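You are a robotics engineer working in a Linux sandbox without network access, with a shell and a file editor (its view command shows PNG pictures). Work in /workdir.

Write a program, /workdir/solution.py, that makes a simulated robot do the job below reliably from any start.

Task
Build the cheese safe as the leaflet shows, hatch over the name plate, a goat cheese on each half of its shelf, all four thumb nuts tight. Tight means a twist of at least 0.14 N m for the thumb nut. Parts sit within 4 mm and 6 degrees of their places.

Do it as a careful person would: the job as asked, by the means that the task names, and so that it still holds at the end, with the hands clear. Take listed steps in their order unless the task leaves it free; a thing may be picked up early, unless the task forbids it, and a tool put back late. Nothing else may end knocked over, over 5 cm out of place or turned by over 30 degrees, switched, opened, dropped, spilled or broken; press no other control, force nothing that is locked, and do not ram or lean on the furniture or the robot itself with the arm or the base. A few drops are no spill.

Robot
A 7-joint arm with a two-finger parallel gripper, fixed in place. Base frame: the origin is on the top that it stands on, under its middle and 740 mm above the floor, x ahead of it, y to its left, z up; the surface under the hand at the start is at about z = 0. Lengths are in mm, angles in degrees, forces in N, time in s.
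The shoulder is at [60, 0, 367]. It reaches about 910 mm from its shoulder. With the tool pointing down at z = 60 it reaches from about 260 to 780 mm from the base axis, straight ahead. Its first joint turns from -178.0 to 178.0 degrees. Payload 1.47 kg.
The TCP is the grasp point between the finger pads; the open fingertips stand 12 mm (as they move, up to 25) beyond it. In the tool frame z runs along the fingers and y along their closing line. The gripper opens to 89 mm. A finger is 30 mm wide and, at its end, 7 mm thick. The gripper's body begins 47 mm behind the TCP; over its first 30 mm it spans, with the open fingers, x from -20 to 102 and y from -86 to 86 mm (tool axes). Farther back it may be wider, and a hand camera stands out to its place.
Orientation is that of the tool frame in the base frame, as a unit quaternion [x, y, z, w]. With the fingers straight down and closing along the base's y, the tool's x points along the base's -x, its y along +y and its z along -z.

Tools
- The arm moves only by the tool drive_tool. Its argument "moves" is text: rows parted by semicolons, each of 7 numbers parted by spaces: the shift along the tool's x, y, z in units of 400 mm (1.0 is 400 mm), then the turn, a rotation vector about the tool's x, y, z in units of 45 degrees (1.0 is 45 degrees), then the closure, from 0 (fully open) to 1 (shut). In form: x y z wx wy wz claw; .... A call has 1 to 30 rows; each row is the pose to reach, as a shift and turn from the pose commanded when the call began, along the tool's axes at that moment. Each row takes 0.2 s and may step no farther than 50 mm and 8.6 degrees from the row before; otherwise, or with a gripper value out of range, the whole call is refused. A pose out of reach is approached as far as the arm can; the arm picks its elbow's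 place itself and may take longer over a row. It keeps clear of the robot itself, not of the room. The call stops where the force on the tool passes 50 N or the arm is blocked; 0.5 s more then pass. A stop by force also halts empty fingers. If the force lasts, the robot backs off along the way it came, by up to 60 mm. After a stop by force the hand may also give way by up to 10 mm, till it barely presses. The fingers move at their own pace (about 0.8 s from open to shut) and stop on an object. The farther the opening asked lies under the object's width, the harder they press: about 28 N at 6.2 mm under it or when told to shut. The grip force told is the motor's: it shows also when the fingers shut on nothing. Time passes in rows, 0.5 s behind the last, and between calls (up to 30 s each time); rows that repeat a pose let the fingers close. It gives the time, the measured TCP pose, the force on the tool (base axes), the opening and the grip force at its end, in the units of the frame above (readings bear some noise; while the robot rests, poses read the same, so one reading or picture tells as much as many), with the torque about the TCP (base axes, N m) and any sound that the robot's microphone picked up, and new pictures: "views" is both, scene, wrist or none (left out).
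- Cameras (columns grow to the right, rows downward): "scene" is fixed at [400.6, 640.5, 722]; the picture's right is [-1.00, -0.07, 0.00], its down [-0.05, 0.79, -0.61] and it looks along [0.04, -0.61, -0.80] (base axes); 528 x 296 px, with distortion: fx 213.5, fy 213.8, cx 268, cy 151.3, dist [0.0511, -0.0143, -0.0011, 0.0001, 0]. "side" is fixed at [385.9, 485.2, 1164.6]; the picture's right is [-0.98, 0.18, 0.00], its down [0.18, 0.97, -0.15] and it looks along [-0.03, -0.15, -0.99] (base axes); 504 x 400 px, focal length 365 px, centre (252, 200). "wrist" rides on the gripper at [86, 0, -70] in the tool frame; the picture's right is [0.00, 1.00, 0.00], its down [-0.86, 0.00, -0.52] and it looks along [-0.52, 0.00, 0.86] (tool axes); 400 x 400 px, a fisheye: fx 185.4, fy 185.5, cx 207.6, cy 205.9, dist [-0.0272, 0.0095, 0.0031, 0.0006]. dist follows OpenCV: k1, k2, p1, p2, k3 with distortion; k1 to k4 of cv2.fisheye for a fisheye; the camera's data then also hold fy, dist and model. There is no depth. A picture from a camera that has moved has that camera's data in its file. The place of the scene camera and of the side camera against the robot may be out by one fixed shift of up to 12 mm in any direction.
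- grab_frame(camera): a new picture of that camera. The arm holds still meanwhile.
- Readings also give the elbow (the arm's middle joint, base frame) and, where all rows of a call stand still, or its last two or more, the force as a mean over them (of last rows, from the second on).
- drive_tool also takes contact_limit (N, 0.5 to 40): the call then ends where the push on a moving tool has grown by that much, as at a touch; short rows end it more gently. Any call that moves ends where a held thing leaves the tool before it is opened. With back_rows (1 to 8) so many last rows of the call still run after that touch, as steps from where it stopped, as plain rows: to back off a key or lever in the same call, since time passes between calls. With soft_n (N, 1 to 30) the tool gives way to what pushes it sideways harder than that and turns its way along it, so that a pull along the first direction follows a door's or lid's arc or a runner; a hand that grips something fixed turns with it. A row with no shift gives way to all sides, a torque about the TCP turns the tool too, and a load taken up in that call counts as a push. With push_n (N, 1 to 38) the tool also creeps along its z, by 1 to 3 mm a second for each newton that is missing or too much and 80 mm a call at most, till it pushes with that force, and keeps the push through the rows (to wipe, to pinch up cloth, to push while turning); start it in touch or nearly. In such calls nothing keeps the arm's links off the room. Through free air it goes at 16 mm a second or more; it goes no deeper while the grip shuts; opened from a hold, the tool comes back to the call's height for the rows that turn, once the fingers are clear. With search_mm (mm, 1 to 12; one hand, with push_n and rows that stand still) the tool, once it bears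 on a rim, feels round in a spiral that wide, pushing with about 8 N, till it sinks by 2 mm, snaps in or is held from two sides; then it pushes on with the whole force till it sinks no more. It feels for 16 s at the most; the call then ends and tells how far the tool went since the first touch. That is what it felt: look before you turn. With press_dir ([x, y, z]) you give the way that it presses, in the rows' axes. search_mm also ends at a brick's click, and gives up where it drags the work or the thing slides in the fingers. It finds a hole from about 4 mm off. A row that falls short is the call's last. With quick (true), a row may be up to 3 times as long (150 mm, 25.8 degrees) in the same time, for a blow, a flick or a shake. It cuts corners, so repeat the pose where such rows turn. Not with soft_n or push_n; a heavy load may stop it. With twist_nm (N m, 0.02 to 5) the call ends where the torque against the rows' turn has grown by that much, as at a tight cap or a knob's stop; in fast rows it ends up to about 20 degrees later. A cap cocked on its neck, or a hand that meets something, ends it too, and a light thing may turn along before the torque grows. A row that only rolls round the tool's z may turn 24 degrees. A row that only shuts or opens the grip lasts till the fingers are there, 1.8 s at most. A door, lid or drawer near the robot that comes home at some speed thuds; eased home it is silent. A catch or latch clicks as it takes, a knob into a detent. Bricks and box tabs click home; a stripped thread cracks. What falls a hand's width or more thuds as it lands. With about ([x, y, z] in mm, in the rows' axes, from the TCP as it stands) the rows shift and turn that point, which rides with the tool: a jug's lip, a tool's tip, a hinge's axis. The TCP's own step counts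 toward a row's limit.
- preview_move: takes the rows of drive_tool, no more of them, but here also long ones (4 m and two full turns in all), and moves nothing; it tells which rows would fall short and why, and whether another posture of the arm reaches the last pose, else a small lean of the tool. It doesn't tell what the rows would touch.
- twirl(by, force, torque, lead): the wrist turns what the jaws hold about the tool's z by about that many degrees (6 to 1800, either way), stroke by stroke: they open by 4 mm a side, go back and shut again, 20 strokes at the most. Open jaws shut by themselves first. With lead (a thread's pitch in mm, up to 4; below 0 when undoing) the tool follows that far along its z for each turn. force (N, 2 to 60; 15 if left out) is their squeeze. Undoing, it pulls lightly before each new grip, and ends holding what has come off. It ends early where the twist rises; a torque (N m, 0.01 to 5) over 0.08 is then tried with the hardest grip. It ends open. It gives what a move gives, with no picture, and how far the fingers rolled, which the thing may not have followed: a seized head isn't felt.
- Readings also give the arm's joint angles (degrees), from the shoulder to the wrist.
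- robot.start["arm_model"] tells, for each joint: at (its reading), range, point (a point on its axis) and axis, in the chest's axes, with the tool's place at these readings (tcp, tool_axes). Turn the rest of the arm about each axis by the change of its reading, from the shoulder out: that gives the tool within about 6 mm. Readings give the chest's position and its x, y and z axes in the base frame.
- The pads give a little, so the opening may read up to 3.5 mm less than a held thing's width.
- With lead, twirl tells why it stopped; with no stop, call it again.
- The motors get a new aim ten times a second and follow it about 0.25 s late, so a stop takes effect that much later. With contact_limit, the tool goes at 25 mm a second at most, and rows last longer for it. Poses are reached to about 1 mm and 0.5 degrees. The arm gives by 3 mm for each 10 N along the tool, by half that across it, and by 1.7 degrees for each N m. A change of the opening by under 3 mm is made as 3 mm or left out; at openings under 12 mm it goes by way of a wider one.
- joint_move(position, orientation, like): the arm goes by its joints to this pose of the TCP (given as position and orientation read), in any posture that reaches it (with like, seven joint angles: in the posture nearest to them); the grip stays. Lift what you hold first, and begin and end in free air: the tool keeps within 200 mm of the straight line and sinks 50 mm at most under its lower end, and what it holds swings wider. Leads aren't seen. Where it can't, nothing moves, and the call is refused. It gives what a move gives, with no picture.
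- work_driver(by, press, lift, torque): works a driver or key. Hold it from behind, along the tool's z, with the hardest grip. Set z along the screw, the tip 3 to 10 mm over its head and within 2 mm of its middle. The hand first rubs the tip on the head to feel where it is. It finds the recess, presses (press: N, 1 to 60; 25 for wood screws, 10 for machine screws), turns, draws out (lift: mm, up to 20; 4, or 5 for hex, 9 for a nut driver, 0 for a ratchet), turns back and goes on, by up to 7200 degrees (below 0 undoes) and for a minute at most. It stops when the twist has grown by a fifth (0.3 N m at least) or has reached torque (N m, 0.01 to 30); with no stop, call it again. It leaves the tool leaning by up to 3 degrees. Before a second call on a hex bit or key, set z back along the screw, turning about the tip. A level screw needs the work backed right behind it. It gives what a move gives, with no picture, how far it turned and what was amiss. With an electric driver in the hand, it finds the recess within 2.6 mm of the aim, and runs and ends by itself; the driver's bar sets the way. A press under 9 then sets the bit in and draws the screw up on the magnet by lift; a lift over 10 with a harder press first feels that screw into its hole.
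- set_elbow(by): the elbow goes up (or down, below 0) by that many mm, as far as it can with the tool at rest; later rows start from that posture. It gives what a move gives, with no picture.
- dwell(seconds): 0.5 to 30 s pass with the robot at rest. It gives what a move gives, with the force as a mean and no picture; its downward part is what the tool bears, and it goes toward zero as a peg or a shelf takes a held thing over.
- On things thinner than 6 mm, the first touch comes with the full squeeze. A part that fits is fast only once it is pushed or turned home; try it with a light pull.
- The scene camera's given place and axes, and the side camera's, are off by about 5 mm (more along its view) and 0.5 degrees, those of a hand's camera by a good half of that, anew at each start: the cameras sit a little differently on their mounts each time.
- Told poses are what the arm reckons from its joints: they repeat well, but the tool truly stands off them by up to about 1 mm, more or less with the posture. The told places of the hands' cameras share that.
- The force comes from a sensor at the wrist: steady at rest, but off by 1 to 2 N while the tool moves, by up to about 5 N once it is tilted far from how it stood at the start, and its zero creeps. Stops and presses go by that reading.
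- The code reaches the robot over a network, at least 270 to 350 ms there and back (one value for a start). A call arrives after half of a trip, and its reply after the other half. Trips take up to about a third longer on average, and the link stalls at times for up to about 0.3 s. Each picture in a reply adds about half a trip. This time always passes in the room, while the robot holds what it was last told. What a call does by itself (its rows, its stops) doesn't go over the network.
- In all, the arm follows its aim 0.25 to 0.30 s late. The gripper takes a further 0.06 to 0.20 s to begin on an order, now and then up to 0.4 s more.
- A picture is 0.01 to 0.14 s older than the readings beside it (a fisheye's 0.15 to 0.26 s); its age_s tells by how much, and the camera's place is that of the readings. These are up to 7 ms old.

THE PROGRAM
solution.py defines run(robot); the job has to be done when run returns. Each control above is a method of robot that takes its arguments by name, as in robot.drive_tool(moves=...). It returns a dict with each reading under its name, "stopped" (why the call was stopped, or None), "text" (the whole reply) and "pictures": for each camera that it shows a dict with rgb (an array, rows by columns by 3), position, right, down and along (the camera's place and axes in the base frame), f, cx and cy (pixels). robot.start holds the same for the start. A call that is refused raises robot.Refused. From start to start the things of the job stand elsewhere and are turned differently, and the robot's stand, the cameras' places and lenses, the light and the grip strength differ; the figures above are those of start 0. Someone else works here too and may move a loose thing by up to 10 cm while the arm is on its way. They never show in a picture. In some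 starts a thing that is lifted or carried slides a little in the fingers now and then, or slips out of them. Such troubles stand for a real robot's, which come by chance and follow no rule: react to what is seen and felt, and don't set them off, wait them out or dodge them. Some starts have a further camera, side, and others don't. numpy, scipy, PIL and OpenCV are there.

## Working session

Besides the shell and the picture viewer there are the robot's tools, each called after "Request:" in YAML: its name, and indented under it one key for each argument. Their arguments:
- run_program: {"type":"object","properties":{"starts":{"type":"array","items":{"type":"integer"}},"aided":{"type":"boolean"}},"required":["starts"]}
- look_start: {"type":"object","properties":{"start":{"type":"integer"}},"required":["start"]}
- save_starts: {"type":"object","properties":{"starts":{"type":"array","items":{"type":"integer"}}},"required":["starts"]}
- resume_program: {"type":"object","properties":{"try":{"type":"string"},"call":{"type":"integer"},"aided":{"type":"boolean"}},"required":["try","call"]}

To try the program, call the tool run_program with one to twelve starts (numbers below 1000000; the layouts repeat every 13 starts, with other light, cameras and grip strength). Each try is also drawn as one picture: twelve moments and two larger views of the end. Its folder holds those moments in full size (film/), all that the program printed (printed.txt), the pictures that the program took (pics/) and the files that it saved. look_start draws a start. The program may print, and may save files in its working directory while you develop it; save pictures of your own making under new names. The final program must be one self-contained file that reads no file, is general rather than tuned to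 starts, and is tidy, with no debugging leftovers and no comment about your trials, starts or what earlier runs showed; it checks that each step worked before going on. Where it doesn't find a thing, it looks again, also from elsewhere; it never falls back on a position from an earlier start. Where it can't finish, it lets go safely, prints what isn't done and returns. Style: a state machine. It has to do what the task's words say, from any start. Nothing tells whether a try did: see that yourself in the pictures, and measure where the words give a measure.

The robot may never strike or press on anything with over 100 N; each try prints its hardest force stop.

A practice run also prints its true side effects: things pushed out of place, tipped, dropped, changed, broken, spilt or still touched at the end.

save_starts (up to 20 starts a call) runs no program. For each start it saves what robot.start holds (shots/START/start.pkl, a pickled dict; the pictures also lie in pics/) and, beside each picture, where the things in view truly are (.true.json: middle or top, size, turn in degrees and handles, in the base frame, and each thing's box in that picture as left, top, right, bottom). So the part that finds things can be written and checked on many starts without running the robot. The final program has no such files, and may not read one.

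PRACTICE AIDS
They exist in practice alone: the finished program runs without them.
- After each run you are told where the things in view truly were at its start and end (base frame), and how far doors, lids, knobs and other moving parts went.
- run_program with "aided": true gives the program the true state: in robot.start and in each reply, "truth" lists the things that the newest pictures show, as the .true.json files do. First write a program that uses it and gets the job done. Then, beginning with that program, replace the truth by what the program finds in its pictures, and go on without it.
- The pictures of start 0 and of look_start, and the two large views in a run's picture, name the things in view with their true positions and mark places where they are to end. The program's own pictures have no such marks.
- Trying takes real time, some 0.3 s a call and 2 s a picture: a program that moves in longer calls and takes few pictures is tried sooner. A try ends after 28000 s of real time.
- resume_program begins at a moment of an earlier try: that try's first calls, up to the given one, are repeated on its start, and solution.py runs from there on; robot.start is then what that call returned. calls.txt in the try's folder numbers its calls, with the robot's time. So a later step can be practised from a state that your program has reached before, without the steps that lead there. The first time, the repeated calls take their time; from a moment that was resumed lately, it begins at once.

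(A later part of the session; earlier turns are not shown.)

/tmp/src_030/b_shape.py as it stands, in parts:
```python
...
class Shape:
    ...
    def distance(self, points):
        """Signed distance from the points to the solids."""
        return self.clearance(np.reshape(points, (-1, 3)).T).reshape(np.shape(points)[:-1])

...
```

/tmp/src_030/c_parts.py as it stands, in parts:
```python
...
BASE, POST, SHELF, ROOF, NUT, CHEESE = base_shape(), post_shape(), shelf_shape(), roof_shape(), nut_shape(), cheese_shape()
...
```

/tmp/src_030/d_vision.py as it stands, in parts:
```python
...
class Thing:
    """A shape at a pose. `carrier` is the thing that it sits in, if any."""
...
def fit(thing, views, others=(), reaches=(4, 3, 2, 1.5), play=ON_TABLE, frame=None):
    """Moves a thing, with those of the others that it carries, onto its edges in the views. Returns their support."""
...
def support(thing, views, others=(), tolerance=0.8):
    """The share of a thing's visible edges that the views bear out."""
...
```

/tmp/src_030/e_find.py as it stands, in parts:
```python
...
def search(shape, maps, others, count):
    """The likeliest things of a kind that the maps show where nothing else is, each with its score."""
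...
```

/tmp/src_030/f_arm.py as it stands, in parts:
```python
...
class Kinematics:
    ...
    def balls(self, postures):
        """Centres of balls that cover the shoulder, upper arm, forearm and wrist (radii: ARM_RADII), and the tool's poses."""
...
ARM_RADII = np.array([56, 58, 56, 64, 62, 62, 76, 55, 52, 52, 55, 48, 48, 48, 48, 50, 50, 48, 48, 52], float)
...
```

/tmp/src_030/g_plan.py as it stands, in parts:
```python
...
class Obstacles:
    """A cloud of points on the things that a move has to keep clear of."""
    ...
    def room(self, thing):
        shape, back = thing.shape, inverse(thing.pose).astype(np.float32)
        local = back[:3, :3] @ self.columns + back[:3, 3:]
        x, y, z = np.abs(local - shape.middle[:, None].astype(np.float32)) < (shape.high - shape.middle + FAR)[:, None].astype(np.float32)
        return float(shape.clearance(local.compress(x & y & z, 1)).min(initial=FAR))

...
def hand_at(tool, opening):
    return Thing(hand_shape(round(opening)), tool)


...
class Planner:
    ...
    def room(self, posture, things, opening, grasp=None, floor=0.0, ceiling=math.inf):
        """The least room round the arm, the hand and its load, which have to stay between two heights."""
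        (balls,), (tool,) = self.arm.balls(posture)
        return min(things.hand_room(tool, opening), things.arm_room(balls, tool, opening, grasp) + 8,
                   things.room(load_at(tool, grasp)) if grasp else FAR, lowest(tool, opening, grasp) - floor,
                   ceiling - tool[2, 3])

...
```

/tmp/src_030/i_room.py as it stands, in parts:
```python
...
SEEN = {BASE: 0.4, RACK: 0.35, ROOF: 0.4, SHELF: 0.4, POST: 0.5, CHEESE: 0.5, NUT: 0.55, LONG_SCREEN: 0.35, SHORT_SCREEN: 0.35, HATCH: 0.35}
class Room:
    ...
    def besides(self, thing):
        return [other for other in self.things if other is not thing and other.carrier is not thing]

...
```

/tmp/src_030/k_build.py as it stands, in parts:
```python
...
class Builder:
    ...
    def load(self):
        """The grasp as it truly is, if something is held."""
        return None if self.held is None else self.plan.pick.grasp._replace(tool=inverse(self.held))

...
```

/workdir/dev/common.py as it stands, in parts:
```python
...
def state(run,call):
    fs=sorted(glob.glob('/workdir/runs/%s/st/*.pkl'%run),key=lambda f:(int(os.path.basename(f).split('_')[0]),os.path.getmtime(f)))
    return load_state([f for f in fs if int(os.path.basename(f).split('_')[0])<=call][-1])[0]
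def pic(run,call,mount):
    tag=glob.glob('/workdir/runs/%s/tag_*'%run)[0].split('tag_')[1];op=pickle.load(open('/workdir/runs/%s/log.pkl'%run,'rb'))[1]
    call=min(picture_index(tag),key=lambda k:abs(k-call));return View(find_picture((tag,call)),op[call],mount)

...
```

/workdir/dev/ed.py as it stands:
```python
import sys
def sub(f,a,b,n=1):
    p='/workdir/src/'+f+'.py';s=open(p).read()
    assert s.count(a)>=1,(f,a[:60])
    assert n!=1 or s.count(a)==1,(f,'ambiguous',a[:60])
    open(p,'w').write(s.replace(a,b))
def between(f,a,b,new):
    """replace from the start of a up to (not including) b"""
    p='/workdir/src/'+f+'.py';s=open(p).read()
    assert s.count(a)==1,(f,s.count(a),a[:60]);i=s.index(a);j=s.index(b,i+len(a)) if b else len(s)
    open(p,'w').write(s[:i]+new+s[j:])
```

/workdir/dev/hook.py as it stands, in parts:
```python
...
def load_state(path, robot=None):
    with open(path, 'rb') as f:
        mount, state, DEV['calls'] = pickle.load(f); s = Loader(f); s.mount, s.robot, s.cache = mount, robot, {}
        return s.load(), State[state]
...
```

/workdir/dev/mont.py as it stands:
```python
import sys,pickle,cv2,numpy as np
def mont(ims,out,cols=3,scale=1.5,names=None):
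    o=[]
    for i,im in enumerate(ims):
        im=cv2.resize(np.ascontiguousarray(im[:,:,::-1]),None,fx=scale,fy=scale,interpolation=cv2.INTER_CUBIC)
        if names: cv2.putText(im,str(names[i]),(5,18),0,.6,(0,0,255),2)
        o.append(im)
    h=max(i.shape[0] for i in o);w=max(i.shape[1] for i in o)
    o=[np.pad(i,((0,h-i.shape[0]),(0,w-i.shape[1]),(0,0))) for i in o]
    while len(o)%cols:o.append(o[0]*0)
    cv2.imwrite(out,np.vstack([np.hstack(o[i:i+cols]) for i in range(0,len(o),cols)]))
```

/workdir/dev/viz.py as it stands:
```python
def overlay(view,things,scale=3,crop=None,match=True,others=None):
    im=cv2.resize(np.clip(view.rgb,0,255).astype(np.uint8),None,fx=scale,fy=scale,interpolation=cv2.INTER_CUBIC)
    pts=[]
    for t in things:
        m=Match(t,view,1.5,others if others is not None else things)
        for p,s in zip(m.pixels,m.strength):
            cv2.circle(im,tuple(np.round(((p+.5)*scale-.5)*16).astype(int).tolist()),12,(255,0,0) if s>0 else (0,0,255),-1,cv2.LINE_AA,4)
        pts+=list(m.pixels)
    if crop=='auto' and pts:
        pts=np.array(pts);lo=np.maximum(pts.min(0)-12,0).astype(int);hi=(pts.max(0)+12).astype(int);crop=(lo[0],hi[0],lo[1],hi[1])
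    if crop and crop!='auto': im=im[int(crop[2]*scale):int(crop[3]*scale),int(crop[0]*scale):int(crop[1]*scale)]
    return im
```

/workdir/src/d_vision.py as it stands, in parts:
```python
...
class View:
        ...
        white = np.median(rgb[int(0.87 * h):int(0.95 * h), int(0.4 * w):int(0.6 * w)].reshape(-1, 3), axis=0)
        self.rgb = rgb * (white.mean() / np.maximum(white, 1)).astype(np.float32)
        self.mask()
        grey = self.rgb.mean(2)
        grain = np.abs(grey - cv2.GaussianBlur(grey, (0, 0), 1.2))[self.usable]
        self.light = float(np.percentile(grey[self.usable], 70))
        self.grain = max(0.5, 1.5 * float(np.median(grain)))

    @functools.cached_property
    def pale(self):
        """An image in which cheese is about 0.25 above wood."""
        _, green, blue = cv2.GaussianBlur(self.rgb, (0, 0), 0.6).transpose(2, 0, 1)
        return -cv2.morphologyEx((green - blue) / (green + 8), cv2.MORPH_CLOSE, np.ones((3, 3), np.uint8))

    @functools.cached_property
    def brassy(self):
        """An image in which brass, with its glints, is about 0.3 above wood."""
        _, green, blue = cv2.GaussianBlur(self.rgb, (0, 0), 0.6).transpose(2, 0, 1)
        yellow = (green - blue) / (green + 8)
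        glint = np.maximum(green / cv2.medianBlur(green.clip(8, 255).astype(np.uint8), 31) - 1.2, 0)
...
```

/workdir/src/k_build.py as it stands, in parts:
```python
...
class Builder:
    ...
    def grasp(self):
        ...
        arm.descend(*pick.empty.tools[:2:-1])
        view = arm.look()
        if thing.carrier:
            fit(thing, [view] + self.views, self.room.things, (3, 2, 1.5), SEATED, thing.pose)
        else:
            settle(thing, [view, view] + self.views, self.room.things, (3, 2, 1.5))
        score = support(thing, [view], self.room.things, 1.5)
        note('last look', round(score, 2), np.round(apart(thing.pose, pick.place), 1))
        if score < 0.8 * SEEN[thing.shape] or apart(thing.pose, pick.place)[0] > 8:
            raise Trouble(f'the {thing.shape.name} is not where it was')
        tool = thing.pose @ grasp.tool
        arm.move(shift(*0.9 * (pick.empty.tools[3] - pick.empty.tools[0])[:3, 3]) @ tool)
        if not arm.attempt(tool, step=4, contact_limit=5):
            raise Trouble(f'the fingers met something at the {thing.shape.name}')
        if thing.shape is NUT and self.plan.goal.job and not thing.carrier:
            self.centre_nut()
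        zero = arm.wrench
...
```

```bash
cd /workdir; sed -n '/^class Match/,/^def calibrate/p' src/d_vision.py; grep -n -A16 'def cheese_shape' src/c_parts.py
```

```text
class Match:
    """The edges of a thing's model, each paired with the likeliest edge across it in one view."""

    def __init__(self, thing, view, reach, others=()):
        shape, T = thing.shape, thing.pose
        eye = apply(inverse(T), view.eye)
        local = shape.edges(eye)
        world = apply(T, local)
        pixels = view.project(world)
        index = np.flatnonzero(view.shows(pixels))
        index = index[~shape.hides(eye, local[index])]
        index = index[view.open_to(world[index], [other for other in others if other is not thing])]
        along = view.project(world[index] + shape.tangents[index] @ T[:3, :3].T * 0.1) - pixels[index]
        span = np.linalg.norm(along, axis=1) * 10 * shape.spans[index]
        inside = shape.inner_side(eye, local[index], shape.tangents[index]) if shape.tint else np.ones(len(index))
        keep = (span > 0.8) & (inside != 0)
        index, along, span, inside = index[keep], unit(along[keep]), span[keep], inside[keep]
        self.view, self.index, self.local, self.pixels = view, index, local[index], pixels[index]
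        self.normal = along[:, ::-1] * (1, -1) * inside[:, None]
        self.count, self.share, self.telling = len(index), np.minimum(span, 5) / 5, shape.telling[index]
        if not self.count:
            self.offset = self.weight = self.strength = np.zeros(0)
            return
        self._search(shape.tint, along, span, reach)
        ids = shape.ids[index]
        gap = self.pixels[None] - self.pixels[:, None]
        across = np.abs((gap * self.normal[:, None]).sum(2))
        crowded = ((np.abs((gap * along[:, None]).sum(2)) < np.maximum(span, 2)[None] * 0.6)
                   & (np.abs(along @ along.T) > 0.9) & (ids[None] != ids[:, None]))
        doubt = (crowded * across * np.exp(-0.5 * (across / 1.6) ** 2)).max(1)
        self.weight = self.share * (self.strength > 0) / (0.2 ** 2 + (0.9 / np.maximum(self.strength, 1)) ** 2 + doubt ** 2)
        self.weight /= 1 + EDGE_BIAS ** 2 * np.bincount(ids, self.weight)[ids]

    def _search(self, tint, along, span, reach):
        view = self.view
        steps = np.arange(-math.ceil(2 * reach) - 3, math.ceil(2 * reach) + 4) * 0.5
        spread = np.clip(span / 2, 0.6, 2.5)[:, None] * np.linspace(-1, 1, 5)
        grid = (self.pixels[:, None, None] + self.normal[:, None, None] * steps[:, None, None]
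                + along[:, None, None] * spread[:, None, :, None])
        if tint:
            strip = view.sample(grid, getattr(view, tint)).mean(2)
            slope = np.maximum(strip[:, 3:] - strip[:, :-3], 0) / 1.5
            strength = slope / (0.012 + 0.003 * view.grain)
        else:
            strip = view.sample(grid).mean(2)
            slope = np.linalg.norm(strip[:, 3:] - strip[:, :-3], axis=2) / 1.5
            strength = slope / (0.7 * view.grain + 0.008 * (strip[:, 3:] + strip[:, :-3]).mean(2))
        before, middle, after, strength, steps = slope[:, :-2], slope[:, 1:-1], slope[:, 2:], strength[:, 1:-1], steps[1:-4] + 0.75
        peaks = (middle >= before) & (middle > after) & view.shows(self.pixels[:, None] + self.normal[:, None] * steps[:, None])
        merit = peaks * np.sqrt(np.minimum(strength, 12)) * (strength > 1) * np.exp(-0.5 * (steps / (0.6 * reach)) ** 2)
        best = np.arange(self.count), merit.argmax(1)
        bend = np.minimum(before[best] - 2 * middle[best] + after[best], -1e-6)
        self.offset = steps[best[1]] + np.clip(0.25 * (before[best] - after[best]) / bend, -0.25, 0.25)
        self.strength = np.where(merit[best] > 0, strength[best], 0)

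    def agreement(self, tolerance):
        """For each visible edge point: how well a clear edge of the picture lies on it."""
        return self.share * np.clip(self.strength / 2 - 0.5, 0, 1) * np.exp(-0.5 * (self.offset / tolerance) ** 2)

    def rates(self, T, seat=LEVEL):
        """Errors in pixels with the thing at T @ seat, and how they change with a twist of T and with one of the camera."""
        to_camera, local = inverse(self.view.pose) @ T, apply(seat, self.local)
        point = apply(to_camera, local)
        pixels = self.view.pixels(point)
        rate = np.stack([((self.view.pixels(point + 0.01 * axis) - pixels) * self.normal).sum(1) * 100 for axis in np.eye(3)], 1)
        own = rate @ to_camera[:3, :3]
        error = self.offset - ((pixels - self.pixels) * self.normal).sum(1)
        return error, np.c_[own, np.cross(local, own)], -np.c_[rate, np.cross(point, rate)]


def stiffness(T, shifts, turns, frame=None):
    """Information matrix for a twist of the pose T, from its play along and about the axes of `frame` (level ones, if left out)."""
    seen = inverse(pose(None, T[:3, 3]) if frame is None else frame) @ T
    R = seen[:3, :3]
    change = np.block([[R, np.cross(seen[:3, 3], R.T).T], [0 * R, R]]) / np.r_[shifts, np.radians(turns)][:, None]
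    return change.T @ change


ON_TABLE = ((30, 30, 0.4), (0.1, 0.1, 20))
MEASURED = ((2, 2, 0.7), (0.15, 0.15, 0.7))
SEATED = ((1.5, 1, 0.5), (1, 0.3, 1))


def fit(thing, views, others=(), reaches=(4, 3, 2, 1.5), play=ON_TABLE, frame=None):
    """Moves a thing, with those of the others that it carries, onto its edges in the views. Returns their support."""
    prior, info = thing.pose, stiffness(thing.pose, *play, frame)
    seats = [(part, inverse(thing.pose) @ part.pose) for part in with_riders(thing, others)]
    for reach in reaches:
        matches = [(match, seat) for part, seat in seats for view in views if (match := Match(part, view, reach, others)).count]
        for scale in (0.6, 0.4, 0.3):
            A, b = info.copy(), -info @ untwist(inverse(prior) @ thing.pose)
            for match, seat in matches:
                error, rate, _ = match.rates(thing.pose, seat)
                weight = match.weight / (1 + (error / (scale * reach)) ** 2) ** 2
                A += rate.T @ (rate * weight[:, None])
                b += rate.T @ (weight * error)
            thing.pose = thing.pose @ twist(np.linalg.solve(A, b))
        for part, seat in seats:
            part.pose = thing.pose @ seat
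    return support(thing, views, others)


def with_riders(thing, others):
    return [thing] + [other for other in others if other.carrier is thing]


def support(thing, views, others=(), tolerance=0.8):
    """The share of a thing's visible edges that the views bear out."""
    tolerance += 0.5 * bool(thing.shape.tint)
    matches = [Match(part, view, 1.5 * tolerance + 0.3, others) for part in with_riders(thing, others) for view in views]
    sums = sum((np.c_[m.agreement(tolerance), m.share].T @ np.c_[np.ones(m.count), m.telling] for m in matches), np.zeros((2, 2)))
    every, telling = sums[0] / (sums[1] + 4)
    return float(min(every, telling + 0.15))


def open_hand_shape():
    """The edges of the fully open hand that the wrist camera sees."""
    s = Shape('open hand', 2)
    for a, b, step in (((-13.54, 44.26, 8), (-13.53, 44.15, -22), 2), ((-11, 44.55, 10.28), (9.99, 44.46, 10.15), 2),
                       ((14.52, 47.81, 10.83), (14.55, 51.21, 10.85), 1), ((16.04, 51.26, 9.52), (16.24, 51.24, -2.48), 2),
                       ((12.27, 55.12, -7.94), (12.04, 55.37, -24.93), 2), ((25.34, 2, -47.46), (24.94, 28, -47.59), 2),
                       ((25.04, 47.46, -56), (24.65, 48.71, -62.93), 1), ((25.38, 37.15, -48.62), (24.71, 43.83, -51), 1)):
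        for side in (1, -1):
            s.line(np.multiply(a, (1, side, 1)), np.multiply(b, (1, side, 1)), step)
    return s


def calibrate(views, things=()):
97:def cheese_shape():
98-    s = Shape('cheese', 4, 'pale')
99-    s.cylinder(0, 0, 25, 5, 25)
100-    s.cylinder(0, 0, 21, 0, 30)
101-    s.sides(0, 0, 25, 5, 25)
102-    for radius, z in ((21, 30), (25, 25), (25, 5)):
103-        s.ring(0, 0, radius, z, 28)
104-    s.mirrors = [turn(Z, a) for a in range(0, 360, 30)]
105-    return s.finish()
106-
107-
108-def block_shape(name, x, y, height, step=8, colour='wood'):
109-    s = Shape(name, step)
110-    s.paint(colour, border(x - 8, y - 8, height))
111-    s.box(-x, x, -y, y, 0, height)
112-    s.prism(rectangle(-x, x, -y, y), 0, height)
113-    return s.finish()
```

View /workdir/v/a.png

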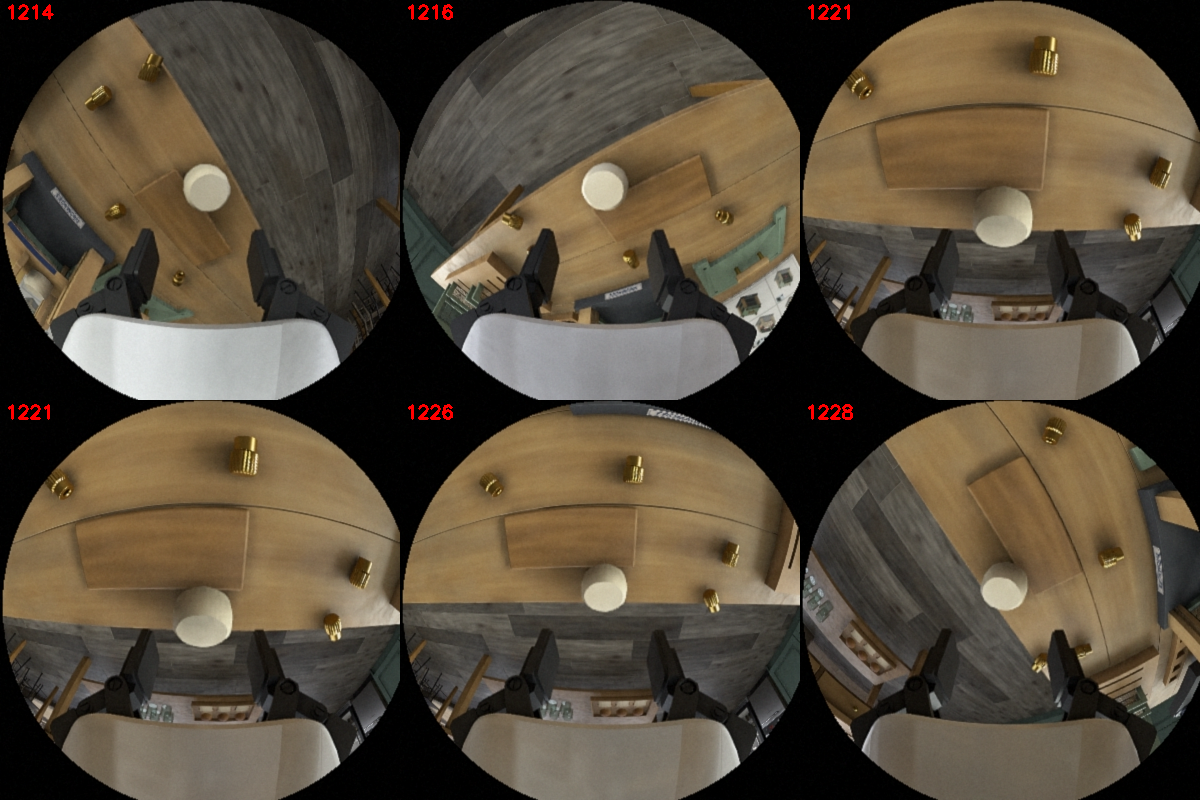

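```bash
cd /workdir; sed -n '/^class View/,/^def fingertip/p' src/d_vision.py | sed -n 1,75p; grep -h -B1 'grasp: the .* is not where' runs/030_start*/trace.txt | grep 'last look' | tr '\n' ';'; echo; for s in 80 84 89; do grep -B6 -A8 'grasp: the .* is not where' runs/030_start$s/trace.txt | grep -v '^[A-Z]* call' | cut -c1-110 | head -12; done
```

```text
class View:
    """A picture of the wrist camera. `mount` is shared by all views: the camera's true pose against its told one."""

    def __init__(self, picture, opening, mount):
        self.told = pose(Rotation.from_matrix(np.array([picture[k] for k in ('right', 'down', 'along')]).T).as_matrix(),
                         picture['position'])
        self.focal = np.array([picture['f'], picture.get('fy', picture['f'])])
        self.centre = np.array([picture['cx'], picture['cy']])
        self.lens = np.array(picture['dist'], float)
        self.mount, self.opening = mount, opening
        self.tool = self.told @ inverse(CAMERA)
        rgb = picture['rgb'].astype(np.float32)
        h, w = rgb.shape[:2]
        white = np.median(rgb[int(0.87 * h):int(0.95 * h), int(0.4 * w):int(0.6 * w)].reshape(-1, 3), axis=0)
        self.rgb = rgb * (white.mean() / np.maximum(white, 1)).astype(np.float32)
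        self.mask()
        grey = self.rgb.mean(2)
        grain = np.abs(grey - cv2.GaussianBlur(grey, (0, 0), 1.2))[self.usable]
        self.light = float(np.percentile(grey[self.usable], 70))
        self.grain = max(0.5, 1.5 * float(np.median(grain)))

    def pale(self):
        """An image in which cheese is about 0.25 above wood."""
        _, green, blue = cv2.GaussianBlur(self.rgb, (0, 0), 0.6).transpose(2, 0, 1)
        return -cv2.morphologyEx((green - blue) / (green + 8), cv2.MORPH_CLOSE, np.ones((3, 3), np.uint8))

    def brassy(self):
        """An image in which brass, with its glints, is about 0.3 above wood."""
        _, green, blue = cv2.GaussianBlur(self.rgb, (0, 0), 0.6).transpose(2, 0, 1)
        yellow = (green - blue) / (green + 8)
        glint = np.maximum(green / cv2.medianBlur(green.clip(8, 255).astype(np.uint8), 31) - 1.2, 0)
        return cv2.morphologyEx(np.maximum(yellow, np.minimum(yellow + glint, 0.6)), cv2.MORPH_CLOSE, np.ones((3, 3), np.uint8))

    def likeness(self, colour):
        """How like the named colour each pixel is, from 0 to 1."""
        red, green, blue = cv2.GaussianBlur(self.rgb, (0, 0), 0.7).transpose(2, 0, 1) + 2
        if colour == 'bright':
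            return np.log(green / self.light + 0.3) * 2
        redness, yellowness = (red - green) / (red + green), (green - blue) / (green + blue)
        warm, warm_spread, yellow, yellow_spread, least_light = COLOURS[colour]
        if colour == 'board':  # it is only a little redder than the table
            table = self.likeness('wood') > 0.5
            warm += np.median(redness[table]) - COLOURS['wood'][0] if table.any() else 0
        away = ((redness - warm) / warm_spread) ** 2 + ((yellowness - yellow) / yellow_spread) ** 2
        return np.clip(8 * (green / self.light - least_light), 0, 1) / (1 + away ** 2)

    @property
    def pose(self):
        return self.told @ self.mount

    @property
    def eye(self):
        return self.pose[:3, 3]

    def mask(self):
        """Marks where the picture shows the room: inside the lens's circle and not the hand."""
        mask = np.zeros(self.rgb.shape[:2], np.uint8)
        cv2.circle(mask, (int(round(self.centre[0])), int(round(self.centre[1]))), int(1.09 * self.focal[0]), 1, -1)
        for solid in hand_outline(self.opening):
            hull = cv2.convexHull(self.project(apply(self.tool, solid)).astype(np.float32))
            cv2.fillConvexPoly(mask, np.round(hull * 8).astype(np.int32), 0, shift=3)
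        self.usable = cv2.erode(mask, np.ones((5, 5), np.uint8), borderValue=0).astype(bool)

    def _stretch(self, theta):
        t = theta * theta
        return 1 + t * (self.lens[0] + t * (self.lens[1] + t * (self.lens[2] + t * self.lens[3])))

    def pixels(self, local):
        """Pixels of points given in the camera's frame."""
        r = np.hypot(local[..., 0], local[..., 1]) + 1e-9
        theta = np.minimum(np.arctan2(r, local[..., 2]), 1.6)
        return local[..., :2] * (theta * self._stretch(theta) / r)[..., None] * self.focal + self.centre

  [873] last look 0.3 (0.9 3);  [895] last look 0.27 (1.1 0.6);  [917] last look 0.26 (0.3 2);  [939] last look 0.27 (0.8 2.2);  [961] last look 0.3 (0.3 1.8);  [983] last look 0.29 (0.2 1.2);  [1155] last look 0.29 (0.3 1.3);  [1177] last look 0.29 (0.6 2.1);  [1199] last look 0.26 (0.7 1);  [1221] last look 0.3 (0.9 1.3);  [1243] last look 0.29 (0.4 2.4);  [1265] last look 0.28 (0.7 0.9);  [1437] last look 0.27 (0.5 1);  [1459] last look 0.29 (0.4 0.5);  [1481] last look 0.27 (1 1);  [1503] last look 0.28 (0.3 1.3);  [1525] last look 0.3 (0.3 1);  [1547] last look 0.29 (0.5 2.9);  [1826] last look 0 (0.1 0);  [1739] last look 0 (0 0);  [239] last look 0.22 (0.4 0.4);  [800] last look 0 (0.2 0.9);  [808] last look 0 (0.6 2.6);  [281] last look 0.06 (0.6 0.4);
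  [1822] refind nut 0.78 (80.2 459.1 13.9) (0.9 120)
  [1822] plan nut back right nut cost 1.3 (0 0 32 46.59 -173.87 -0) (322 2 175)
  [1826] last look 0 (0.1 0)
grasp: the nut is not where it was
  [1833] refind nut 0.03 (71.4 456.7 9.5) (11.1 160)
  [1840] refind nut 0.83 (133.9 426.8 9.6) (77.3 154)
  [1735] refind nut 0.83 (100.3 439.9 14) (0.3 150)
  [1735] plan nut back left nut cost 1.1 (0 0 32 127.28 127.28 0) (487 -104 175)
  [1739] last look 0 (0 0)
grasp: the nut is not where it was
  [1746] refind nut 0.76 (44.6 381.6 9.6) (95.1 99.7)
  [1746] plan nut None cost 4.4 (-19.93 -0.01 36.13 -0.04 145.1 0.01) (40 440 0)
  [1751] last look 0.8 (1.3 0.2)
  [1754] grip 19.6 23.8 (0.1 -0.3 0.1 0.01 -0.01 0)
  [804] refind cheese 0.81 (651.2 8.8 22) (1.4 2.7)
  [804] plan cheese left cheese cost 1.7 (-0 0 27.21 127.28 127.28 0) (443 -32 99)
  [808] last look 0 (0.6 2.6)
grasp: the cheese is not where it was
  [815] refind cheese 0.83 (586 31.2 16.4) (69.8 1.6)
  [815] plan cheese right cheese cost 2.6 (4.41 0 29.97 179.01 -0 -18.82) (382 -98 99)
  [820] last look 0.72 (2.2 6.4)
  [824] soft 50.4 50.4 0
```

```bash
cd /workdir; cat > dev/t87.py <<'E'
exec(open('/workdir/dev/common.py').read())
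import re
def newpale(self,k=0.6,top=0.7):
    _, green, blue = cv2.GaussianBlur(self.rgb, (0, 0), 0.6).transpose(2, 0, 1)
    return -cv2.morphologyEx((green - blue) / (green + 8) + k*np.clip(top - green / self.light, 0, 0.35), cv2.MORPH_CLOSE, np.ones((3, 3), np.uint8))
for s in (78,80,82,83,84,86,87,88,89,90):
    run='030_start%d'%s;L=open('/workdir/runs/%s/trace.txt'%run).read().split('\n');out=[];last=''
    for l in L:
        if ' plan ' in l: last=l
        m=re.match(r'  \[(\d+)\] (last look|placed cheese)',l)
        if m and 'cheese' in last and len(out)<5:
            c=int(m[1])
            b=state(run,c if m[2]=='last look' else c-1)
            th=b.thing;v=pic(run,c,b.arm.mount);r=[]
            for mode in (0,1,2):
                if mode: v.__dict__['pale']=newpale(v,*((0.6,0.7),(0.8,0.85))[mode-1])
                t=Thing(CHEESE,th.pose);K=b.room.besides(th);fit(t,[v],K,(3,2,1.5),((6,6,2),(1,1,.01)));r.append('%.2f'%support(t,[v],K,1.5 if m[2]=='last look' else .8))
            out.append(m[2][0]+' '+'/'.join(r))
    print(s,'  '.join(out),flush=True)
E
OMP_NUM_THREADS=1 timeout 500 python dev/t87.py
```

```text
78 l 0.83/0.84/0.85  l 0.44/0.44/0.45  p 0.65/0.77/0.81  l 0.30/0.54/0.69  l 0.27/0.54/0.67
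80 l 0.76/0.78/0.81  p 0.61/0.63/0.63  l 0.79/0.81/0.80  p 0.69/0.69/0.84
82 l 0.76/0.75/0.76  p 0.44/0.45/0.44  p 0.83/0.82/0.82  l 0.81/0.81/0.82  p 0.72/0.76/0.81
83 l 0.86/0.85/0.86  p 0.72/0.79/0.80  l 0.85/0.85/0.85  p 0.51/0.52/0.52
84 l 0.86/0.86/0.86  p 0.82/0.80/0.80  l 0.84/0.84/0.83  p 0.54/0.53/0.54
86 l 0.80/0.82/0.85  p 0.72/0.73/0.74  l 0.87/0.87/0.87  p 0.85/0.85/0.84
87 l 0.00/0.01/0.03  l 0.56/0.59/0.62  p 0.53/0.51/0.52  l 0.86/0.86/0.84  p 0.70/0.68/0.82
88 l 0.81/0.81/0.83  p 0.70/0.71/0.73  l 0.79/0.80/0.83  p 0.64/0.67/0.72
89 l 0.00/0.00/0.04  l 0.68/0.67/0.73  p 0.77/0.82/0.80  l 0.67/0.76/0.78  p 0.61/0.63/0.68
90 l 0.84/0.84/0.84  p 0.80/0.80/0.80  l 0.77/0.76/0.71  p 0.81/0.80/0.82
```

```bash
cd /workdir; grep -v '^[A-Z]* call' runs/030_start92/trace.txt | cut -c1-140 | grep -E 'plan|shun|refused|astray|^[a-z]|seat |grip|drop|gauge' | sed -n 1,100p
```

```text
  [83] refused (1 -30 37 157 -115 -43 -26) (15 -35 32 159 -130 -70 -26)
  [84] astray True (43.2 -28.4 10.7 156.4 -139.3 -59.8 -11.1) (15 -35 32 159 -130 -70 -26)
  [153] plan post None cost 10.2 (0 -33.39 148.15 -94.15 94.15 49.01) (208 21 15)
  [166] grip 30 25.8 (-0.1 -0.8 0.1 -0.03 0.02 -0.03)
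locate: the nut cannot be taken as it lies
  [196] plan post None cost 4.8 (0 -13.8 135.5 -69.28 -69.28 -69.28) (60 460 0)
  [204] grip 30 25.9 (-0.2 -0.1 -0.1 0.04 -0.06 0)
  [223] seat True height -0.7 (0.05 0.02 -0 0 -0 -0) (0.3 -0.4 3.3)
  [232] plan post front right post cost 1.1 (0 0 135 127.28 -127.28 -0) (398 -28 20)
  [239] grip 30 26.6 (0.2 -0.1 0.2 -0.01 0.04 0)
  [272] seat True height -0.1 (0.1 1.87 -0 0.21 -0.36 -0) (0.5 1.2 3.7)
  [281] plan post back right post cost 2.2 (0 0 135 0 170 0) (305 55 19)
  [288] grip 30 26.7 (0.3 -0.5 0.1 0.02 -0.03 -0.01)
  [321] seat True height -0.2 (0.59 0.32 -0.23 0.15 -0.04 -0) (0.7 -0.4 4.1)
  [332] plan post None cost 4.0 (-0 -17.67 55.64 -83.74 -83.74 -58.63) (40 440 0)
  [340] grip 30 25.4 (0.1 0 0 0 0 0.01)
  [359] seat True height -0.7 (0.15 0.04 0.03 -0 0 0) (0.8 -0.6 3.3)
  [368] plan post front left post cost 2.7 (0 0 135 0 180 0) (276 -162 20)
  [375] grip 30 25.5 (-0.1 0.1 0.1 0.03 0.04 -0.01)
  [408] seat True height -0.0 (-0.68 -0.62 -0 -0.02 0.12 0) (0.3 0.9 4.1)
  [421] plan post None cost 2.9 (0 17.67 130.64 83.74 -83.74 58.63) (-20 440 0)
  [429] grip 30 26.1 (0.2 -0.4 0.1 0.05 0.02 0.01)
  [447] seat True height -0.8 (-0 0 -0 -0 0 0) (0.7 -0.3 3)
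  [456] plan post back left post cost 7.9 (0 0 135 -0 -150 -0) (185 -78 20)
  [465] grip 30 25.7 (-0.1 0 0 0.01 -0.01 -0.01)
  [503] seat True height -2.2 (2.58 -0.83 1.06 0.15 -0.07 -0) (0 0.2 4)
  [513] plan short screen lower right screen cost 3.0 (-14 0 76 0 180 0) (352 13 25)
  [520] grip 8.1 26.5 (0.1 0.1 0.2 -0.02 0.02 -0.01)
  [575] gauge (-0.35 0 0.72 -0 0.33 0)
  [621] seat True height 1.6 (0.41 0.18 0.01 0.04 0.03 0) (-0.7 -1.2 8.2)
  [629] plan short screen lower left screen cost 6.8 (-21 0 76 -0 -168 -0) (231 -120 25)
  [636] grip 8.1 25.8 (-0.1 0.1 -0.1 -0.01 0 0)
gauge: the arm fell short
gauge: the arm fell short
gauge: the arm fell short
  [711] seat True height -1.0 (0.1 -0.24 0.03 0 -0.24 0) (0.3 -1.8 9.2)
  [721] plan long screen lower back screen cost 5.9 (28 0 76 176.07 0 37.42) (245 -11 26)
  [730] grip 8.1 25.4 (0.1 -0.4 -0.1 0.03 0.01 -0.03)
  [789] gauge (-0.53 0 0.57 -0 0.48 -0)
  [836] seat True height -0.4 (1.51 -0.87 0.34 -0.65 -0.82 0.01) (-0.9 0.7 8)
  [846] plan short screen lower left screen cost 6.7 (-21 0 76 -0 -168 -0) (231 -120 24)
  [853] grip 8.1 25.8 (-0.2 0.4 -0.6 -0.06 -0.06 -0.02)
gauge: the arm fell short
gauge: the arm fell short
gauge: the arm fell short
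  [928] seat True height -1.1 (-0.7 -0.02 -0.16 0 0.71 -0) (0.7 -1.7 9.3)
  [936] plan short screen lower left screen cost 6.7 (-21 0 76 -0 -168 -0) (231 -120 26)
  [943] grip 8.1 25.7 (0 0 0.1 0.01 0 0)
gauge: the arm fell short
gauge: the arm fell short
gauge: the arm fell short
  [1024] seat True height -0.1 (0 0.22 0 0.05 -0.02 0) (-1.1 0.9 8.3)
  [1031] plan short screen lower left screen cost 6.2 (-21 0 76 -0 -168 -0) (231 -120 26)
  [1038] grip 8.1 26.4 (-0.1 -0.1 0.1 0.01 -0.01 0)
gauge: the arm fell short
gauge: the arm fell short
  [1107] seat True height 0.4 (0.32 0.05 0.06 0.1 -0.02 0) (-0.8 1.1 9.6)
  [1120] plan short screen lower left screen cost 8.8 (-21 0 76 -0 -168 -0) (231 -120 26)
  [1128] grip 8.1 26.1 (0.1 0.1 0.1 -0.01 0.02 0.01)
gauge: the arm fell short
gauge: the arm fell short
  [1194] seat True height -0.7 (0.39 -0.14 0.09 -0.2 -0.1 -0) (0.9 -0.7 10)
  [1201] plan short screen lower left screen cost 5.9 (-21 0 76 -0 -168 -0) (231 -120 26)
  [1208] grip 8.1 26.1 (0.1 0.1 0 0.01 0.03 -0.01)
gauge: the arm fell short
gauge: the arm fell short
  [1273] seat True height -1.0 (0.03 -0.23 -0.02 -0.17 0.19 0) (-0.1 -1.4 9.2)
  [1280] plan short screen lower left screen cost 5.9 (-21 0 76 -0 -168 -0) (231 -120 26)
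  [1287] grip 8.1 26 (-0.1 0.2 0.1 -0.01 -0.01 0)
gauge: the arm fell short
gauge: the arm fell short
  [1351] seat True height -0.2 (-0.62 -0.55 -0.17 0.02 0.41 -0) (-0.7 -2.5 8.6)
  [1359] plan short screen lower left screen cost 8.6 (-21 0 76 -0 -168 -0) (231 -119 26)
  [1366] grip 8.1 25.4 (0 0.1 0.1 0.01 0 0)
gauge: the arm fell short
gauge: the arm fell short
  [1431] seat True height -0.2 (-0.12 -0.05 -0.03 0.03 0.14 -0) (1 -0.9 8.1)
  [1448] plan short screen lower left screen cost 6.2 (-21 0 76 -0 -168 -0) (231 -120 25)
  [1456] grip 8.1 25.8 (0 0 0.2 -0.02 -0.02 0)
gauge: the arm fell short
gauge: the arm fell short
  [1525] seat True height 1.2 (0.05 0.6 0.02 0.65 -0 -0) (0.7 0.2 8.5)
no part of this step can be taken
no part of this step can be taken
no part of this step can be taken
  [1711] shun (72.3 25.1 47.4 93.1 -34 75.7 113.1) (16 -102 46 89 93 123 50) False
no part of this step can be taken
no part of this step can be taken
  [1822] shun (84.3 24.4 45 93 -32.9 75.4 112.4) (12 -102 47 89 92 123 50) False
no part of this step can be taken
not done: lower left screen, shelf, left cheese, right cheese, upper back screen, upper left screen, upper right screen, roof, front left nu
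```

```bash
cd /workdir; cat dev/lg.py; python - <<'E'
import pickle,numpy as np
L=pickle.load(open('/workdir/runs/030_start92/log.pkl','rb'))[0]
for c,n,kw,d in L:
    if 640<=c<=664 or 480<=c<=503:
        if isinstance(d,str): print(c,n,d);continue
        t=[l for l in d['text'].split('\n') if not l.split(':')[0] in d or 'short' in l]
        print(c,n[:5],np.round(d['position'],1) if 'position' in d else '',np.round(d.get('joint angles',[])).astype(int),d.get('force'),[x[:130] for x in t if 'truth' not in x and 'picture' not in x][:2])
E
```

```text
import sys,pickle,numpy as np
from scipy.spatial.transform import Rotation as R
L=pickle.load(open('/workdir/runs/%s/log.pkl'%sys.argv[1],'rb'))[0];a,b=int(sys.argv[2]),int(sys.argv[3]);k=int(sys.argv[4]) if len(sys.argv)>4 else 1
z=None
for c,n,kw,d in L:
    if a<=c<=b and isinstance(d,dict) and 'position' in d:
        r=R.from_quat(d['orientation']);w=np.r_[d['force'],d['wrist_torque']]
        if z is None: z=w;p0=np.array(d['position']);r0=r;x=r.apply([1,0,0]);yaw=R.from_euler('z',-np.arctan2(x[1],x[0]));print('at',p0,w)
        f=lambda v,m='%.1f':' '.join(m%x for x in v)
        if (c-a)%k==0: print(c,n[0]+str(kw.get('moves','').count(';')+1),f(yaw.apply(d['position']-p0)),'|',f(yaw.apply((r*r0.inv()).as_rotvec(degrees=True))),'|F',f(yaw.apply((w-z)[:3])),'M',f(yaw.apply((w-z)[3:]),'%.2f'),d['opening'],(d['stopped'] or '')[:30])
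480 drive [183.5 -76.9 319.2] [ -11  -43  -21  151   -5   98 -161] [0.2, 0.0, 0.4] []
481 drive [182.9 -76.6 316.9] [ -11  -43  -21  152   -6   98 -161] [0.4, -0.1, 0.6] []
482 drive [182.9 -76.9 314. ] [ -11  -43  -21  152   -6   97 -161] [0.4, -0.3, 0.3] []
483 drive [183.1 -76.9 311.6] [ -11  -43  -21  153   -6   97 -161] [0.6, 0.0, 0.3] []
484 drive [183.5 -77.  287.3] [ -11  -42  -22  156   -7   92 -162] [0.8, -0.5, 0.3] []
485 drive [183.6 -76.5 262.9] [ -11  -40  -24  159   -8   87 -162] [0.9, -0.3, 0.6] []
486 drive [184.3 -77.1 239.9] [ -12  -37  -24  161   -8   82 -163] [3.0, -2.4, 3.3] []
487 drive [184.4 -77.4 214.8] [ -12  -33  -26  164   -8   76 -164] [2.2, -2.9, 2.2] []
488 drive [184.6 -77.9 190.1] [ -11  -29  -28  165   -9   70 -166] [1.9, -2.1, 1.2] []
489 drive [184.7 -78.3 166.3] [ -10  -23  -29  167   -8   64 -167] [3.1, -2.2, 1.5] []
490 drive [184.7 -78.1 165. ] [ -10  -23  -29  167   -8   63 -167] [1.7, -1.0, 0.9] []
491 drive [184.7 -78.1 163.8] [ -10  -23  -29  167   -8   63 -167] [1.0, -0.3, 0.3] []
492 drive [184.6 -78.3 162.7] [ -10  -22  -30  167   -8   63 -167] [1.0, -0.3, 0.4] []
493 drive [184.5 -78.3 161.7] [ -10  -22  -30  167   -8   62 -167] [1.0, -0.2, 0.8] []
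494 drive [184.5 -78.4 160.5] [  -9  -22  -30  167   -8   62 -168] [1.2, -0.5, 0.8] []
495 drive [184.4 -78.1 159.2] [  -9  -22  -30  167   -8   62 -168] [0.8, -0.6, 0.5] []
496 drive [184.2 -78.4 159.3] [  -9  -22  -30  167   -8   62 -168] [3.0, -1.2, 0.2] []
497 drive [184.3 -78.6 159.9] [  -9  -22  -30  167   -8   62 -168] [1.0, -1.1, 0.0] []
498 drive [184.1 -78.6 158.7] [  -9  -21  -30  167   -8   62 -168] [0.9, -0.7, 0.4] []
499 drive [184.1 -78.7 157.6] [  -9  -21  -30  167   -8   61 -168] [0.6, -0.4, 0.2] []
500 drive [184.1 -78.6 156.4] [  -9  -21  -30  167   -8   61 -168] [0.7, -0.6, 0.2] []
501 drive [184.1 -78.5 155.3] [  -9  -20  -30  167   -8   60 -168] [0.9, -0.6, 0.3] []
502 drive [184.2 -78.5 154.5] [  -9  -20  -30  167   -8   60 -168] [0.7, -0.2, 1.7] []
503 drive [184.4 -78.7 154.4] [  -9  -20  -30  167   -8   60 -168] [0.7, 0.2, 4.4] []
640 joint [ 214.6 -105.6  301.1] [ -14  -51  -18  158  -10   84 -160] [0.2, -0.3, 0.5] []
641 grab_  [] None []
642 drive [ 215.7 -105.7  274.9] [ -14  -50  -20  161  -11   79 -160] [0.1, 0.3, 0.5] []
643 grab_  [] None []
644 drive [ 215.6 -106.9  274.8] [ -14  -50  -20  161  -12   79 -161] [0.1, 0.1, 0.4] []
645 drive [ 215.6 -106.8  274.7] [ -14  -50  -20  161  -12   79 -161] [0.2, 0.0, 0.3] []
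646 drive [ 208.2 -114.3  274.4] [ -16  -50  -21  162  -13   79 -162] [-0.1, 0.1, 0.5] []
647 drive [ 198.7 -105.9  271.8] [ -18  -61  -18  167  -14   80 -160] [0.0, -0.1, 0.5] ["out of reach, approached as far as the arm can: row 3 (row 3: the arm would meet the robot's body; short by 4.0 mm and 2.0 degrees"]
648 drive [ 198.8 -105.8  271.8] [ -18  -61  -18  167  -14   80 -160] [0.0, 0.0, 0.5] []
649 drive [ 198.9 -105.9  279.4] [ -17  -61  -18  166  -14   81 -160] [-0.1, 0.1, 0.3] []
650 drive [ 198.7 -105.6  299.4] [ -16  -62  -17  163  -13   84 -160] [-0.4, 0.0, 0.5] []
651 joint [ 215.  -105.2  301.3] [ -14  -51  -18  158  -11   84 -160] [0.1, -0.1, 0.3] []
652 grab_  [] None []
653 drive [ 216.1 -106.2  274.1] [ -15  -49  -19  161  -11   78 -160] [0.0, -0.2, 0.4] []
654 grab_  [] None []
655 drive [ 215.1 -106.   274.4] [ -15  -50  -19  162  -12   78 -161] [0.1, 0.0, 0.5] []
656 drive [ 215.2 -106.   274.4] [ -15  -50  -19  162  -12   78 -161] [0.0, -0.1, 0.5] []
657 drive [ 208.  -114.2  274.2] [ -16  -51  -21  162  -13   79 -162] [0.0, 0.4, 0.4] []
658 drive [ 198.5 -105.   271.4] [ -18  -61  -18  167  -14   80 -161] [0.0, 0.0, 0.3] ["out of reach, approached as far as the arm can: row 3 (row 3: the arm would meet the robot's body; short by 4.0 mm and 2.0 degrees"]
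659 drive [ 198.7 -105.   271.6] [ -18  -61  -18  167  -14   80 -161] [0.0, 0.0, 0.5] []
660 drive [ 198.7 -105.5  279.4] [ -17  -61  -18  166  -14   81 -161] [-0.2, 0.3, 0.7] []
661 drive [ 198.3 -105.1  299.8] [ -17  -62  -17  163  -13   84 -160] [-0.2, 0.1, 0.4] []
662 joint [ 215.4 -105.8  301.3] [ -14  -51  -18  158  -10   84 -160] [-0.5, -0.1, 0.6] []
663 grab_  [] None []
664 drive [ 214.5 -105.4  274.5] [ -14  -50  -20  162  -12   79 -159] [-0.4, 0.1, 0.8] []
```

```bash
cd /workdir; cat > /tmp/e.py <<'E'
exec(open('/workdir/dev/ed.py').read())
between('d_vision','        """An image in which cheese is about 0.25 above wood."""','\n\n    @functools.cached_property\n    def brassy','''        """An image in which cheese is about 0.25 above wood, and above what is grey but dark."""
        _, green, blue = cv2.GaussianBlur(self.rgb, (0, 0), 0.6).transpose(2, 0, 1)
        dark = 0.8 * np.clip(0.85 - green / self.light, 0, 0.35)
        return -cv2.morphologyEx((green - blue) / (green + 8) + dark, cv2.MORPH_CLOSE, np.ones((3, 3), np.uint8))''')
sub('k_build',"if score < 0.8 * SEEN[thing.shape] or apart","if score < max(0.8 - 0.15 * self.setbacks[thing], 0.35) * SEEN[thing.shape] or apart")
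E
python /tmp/e.py; grep -n "pale" src/*.py | cut -c1-170; cat > dev/t88.py <<'E'
exec(open('/workdir/dev/common.py').read())
b=load_state(glob.glob('/workdir/runs/030_start92/st/*_GAUGE.pkl')[0])[0]
K=b.arm.kinematics;O=Obstacles([])
def rooms(q):
    (balls,),(tool,)=K.balls(np.array(q,float));upper,radii=balls[:7],ARM_RADII[:7]
    a=(np.minimum(O.tree.query(balls[4:])[0], balls[4:, 2]) - ARM_RADII[4:]).min()
    M=(np.linalg.norm(balls[-10:, None] - upper[:4], axis=2) - ARM_RADII[-10:, None] - radii[:4])
    return round(a),round(M.min()),round((hand_at(tool,8).distance(upper)-radii).min())
import re
for f in sorted(glob.glob('/workdir/runs/0[23]*/log.pkl')):
    try: L=pickle.load(open(f,'rb'))[0]
    except Exception: continue
    seen=set()
    for l in L:
        if not isinstance(l,tuple): break
        c,n,kw,d=l
        if isinstance(d,dict) and 'out of reach' in d.get('text',''):
            m=re.search(r'\(row \d+: ([^;]*)',d['text']);k=tuple((np.array(d['joint angles'])/8).round())
            if k not in seen: seen.add(k);print(f.split('/')[3],c,np.round(d['joint angles']).astype(int),rooms(d['joint angles']),m and m[1][:50])
print(rooms((-14,-50,-20,161,-12,79,-161)),rooms((-16,-50,-21,162,-13,79,-162)),rooms((-9,-20,-30,167,-8,60,-168)))
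E
OMP_NUM_THREADS=1 python dev/t88.py | tail -30
```

```text
src/c_parts.py:98:    s = Shape('cheese', 4, 'pale')
src/d_vision.py:33:    def pale(self):
src/i_room.py:155:    """How much more like a pale plate the middle of the base's -y side looks than that of its +y side."""
025_start67 1378 [ 50  72   4  21   3 134   8] (77, 321, 174) the arm is stretched
025_start67 1381 [ 49  69   6  25   2 133   8] (82, 322, 176) the arm is stretched
025_start68 977 [ 52  86   4  20   8 123  15] (56, 320, 203) the arm is stretched
025_start77 984 [ 48  82   1  27   4 120   7] (62, 323, 212) the arm is stretched
029_start79 487 [-25   1  40 160 176 -20 -29] (62, 35, 66) joint 5 at its end (1 is at the shoulder)
030_start82 2016 [116 -94   4  73  20 171 144] (44, 299, 15) the arm would meet the robot's body
030_start92 647 [ -18  -61  -18  167  -14   80 -160] (18, 59, 10) the arm would meet the robot's body
(31, 80, 28) (25, 77, 22) (81, 59, 54)
```

```bash
cd /workdir; grep -n -B1 -A3 'class Trouble' src/*.py; grep -v '^[A-Z]* call' runs/030_start85/trace.txt | cut -c1-150 | grep -E 'plan|shun|refused|astray|^[a-z]|seat |grip|drop|gauge|refind post|last look|stopped|!!' | head -50
```

```text
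src/a_head.py-23-
src/a_head.py:24:class Trouble(Exception):
src/a_head.py-25-    """A step did not work as planned."""
src/a_head.py-26-
src/a_head.py-27-
  [72] refind post 0.77 (179.2 354 15.1) (0.4 179.6)
  [79] refind post 0.69 (278.1 12.4 72.7) (0.5 0.2)
  [85] refind post 0.72 (242.4 99.8 29.4) (0.3 91.8)
  [90] refind post 0.74 (99.4 295.7 72.8) (0.7 0.6)
  [128] refind post 0.76 (278.6 12.5 73.7) (1.1 0.3)
  [128] plan post front left post cost 3.0 (0 0 135 0 170 0) (550 -67 20)
  [132] last look 0.76 (0.3 0.2)
  [135] grip 30 24.9 (0.1 -0.1 0 -0.01 -0.04 0)
  [171] seat True height -1.5 (-0.32 1.05 -0.2 0.5 0.25 0) (1 0.2 3.4)
  [181] refind post 0.65 (99.8 295.9 72.9) (0.7 0.5)
  [181] plan post front right post cost 1.4 (0 0 135 127.28 -127.28 -0) (425 62 20)
  [185] last look 0.73 (0.5 0.1)
  [188] grip 30 24.7 (0.3 0.1 0 0 0.01 0)
  [222] seat True height -0.5 (0.18 -0.97 -0.02 -0.35 -0.07 0) (2.1 -0.6 6.2)
  [234] refind post 0.74 (242.3 100 29.9) (0.3 0.9)
  [234] plan post None cost 2.0 (-17.67 -0 130.64 147.45 -0 103.24) (20 340 0)
  [239] last look 0.22 (0.4 0.4)
grasp: the post is not where it was
  [248] refind post 0.78 (176.8 89.5 15.3) (67.2 16.3)
locate: the arm could not swing the post to its place
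  [255] refind post 0.79 (176.7 89.3 15) (0.3 0.6)
locate: the arm could not swing the post to its place
  [263] refind post 0.89 (179.3 354.1 15.7) (0.1 0.6)
  [263] plan post None cost 1.7 (17.67 0 105.64 -0 -110 0) (140 440 0)
  [269] last look 0.9 (0.4 0.6)
  [272] grip 30 24.7 (0 -0.1 -0.1 0.03 0 -0.01)
  [274] stopped drive_tool stopped in row 6: the held thing left the tool; the commanded pose is now the measured one
grasp: stopped in row 6: the held thing left the tool; the commanded pose is now the measured one
  [286] refind post 0.81 (180.2 355.1 15.2) (1.5 0.4)
  [292] refind post 0.92 (180.3 354.5 14.7) (0.8 89.8)
  [292] plan post None cost 2.6 (-0 -17.67 80.64 -83.74 -83.74 -58.63) (140 440 0)
  [297] last look 0.84 (0.8 0.9)
  [300] grip 30 25.1 (0.1 -0.1 0.1 -0.01 0.01 0)
  [317] seat True height 0.4 (0 0 -0 -0 0 0) (-0.1 -0.6 3.1)
  [326] refind post 0.69 (139.7 440.6 72.5) (0.4 90.3)
  [326] plan post back left post cost 1.1 (0 0 135 127.28 -127.28 -0) (462 -154 20)
  [331] last look 0.88 (0.4 0.1)
  [334] grip 30 24.9 (-0.1 0.1 0.1 -0.01 -0.01 0)
  [368] seat True height 0.5 (-1.12 0.35 -0.01 -0 0.02 0) (-0.5 2.8 5.7)
  [379] refind post 0.77 (176.9 89.6 15.7) (0.9 1)
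locate: the arm could not swing the post to its place
  [386] refind post 0.77 (176.8 89.1 15.2) (0.8 0.9)
locate: the arm could not swing the post to its place
  [393] refind post 0.78 (176.8 89.4 15.2) (0.3 0.7)
locate: the arm could not swing the post to its place
  [400] refind post 0.77 (176.6 89.6 15.5) (0.4 0.4)
locate: the arm could not swing the post to its place
  [407] refind post 0.75 (176.7 89.4 15.1) (0.7 0.4)
locate: the arm could not swing the post to its place
  [414] refind post 0.78 (176.7 89.5 15.2) (0.3 0.9)
```

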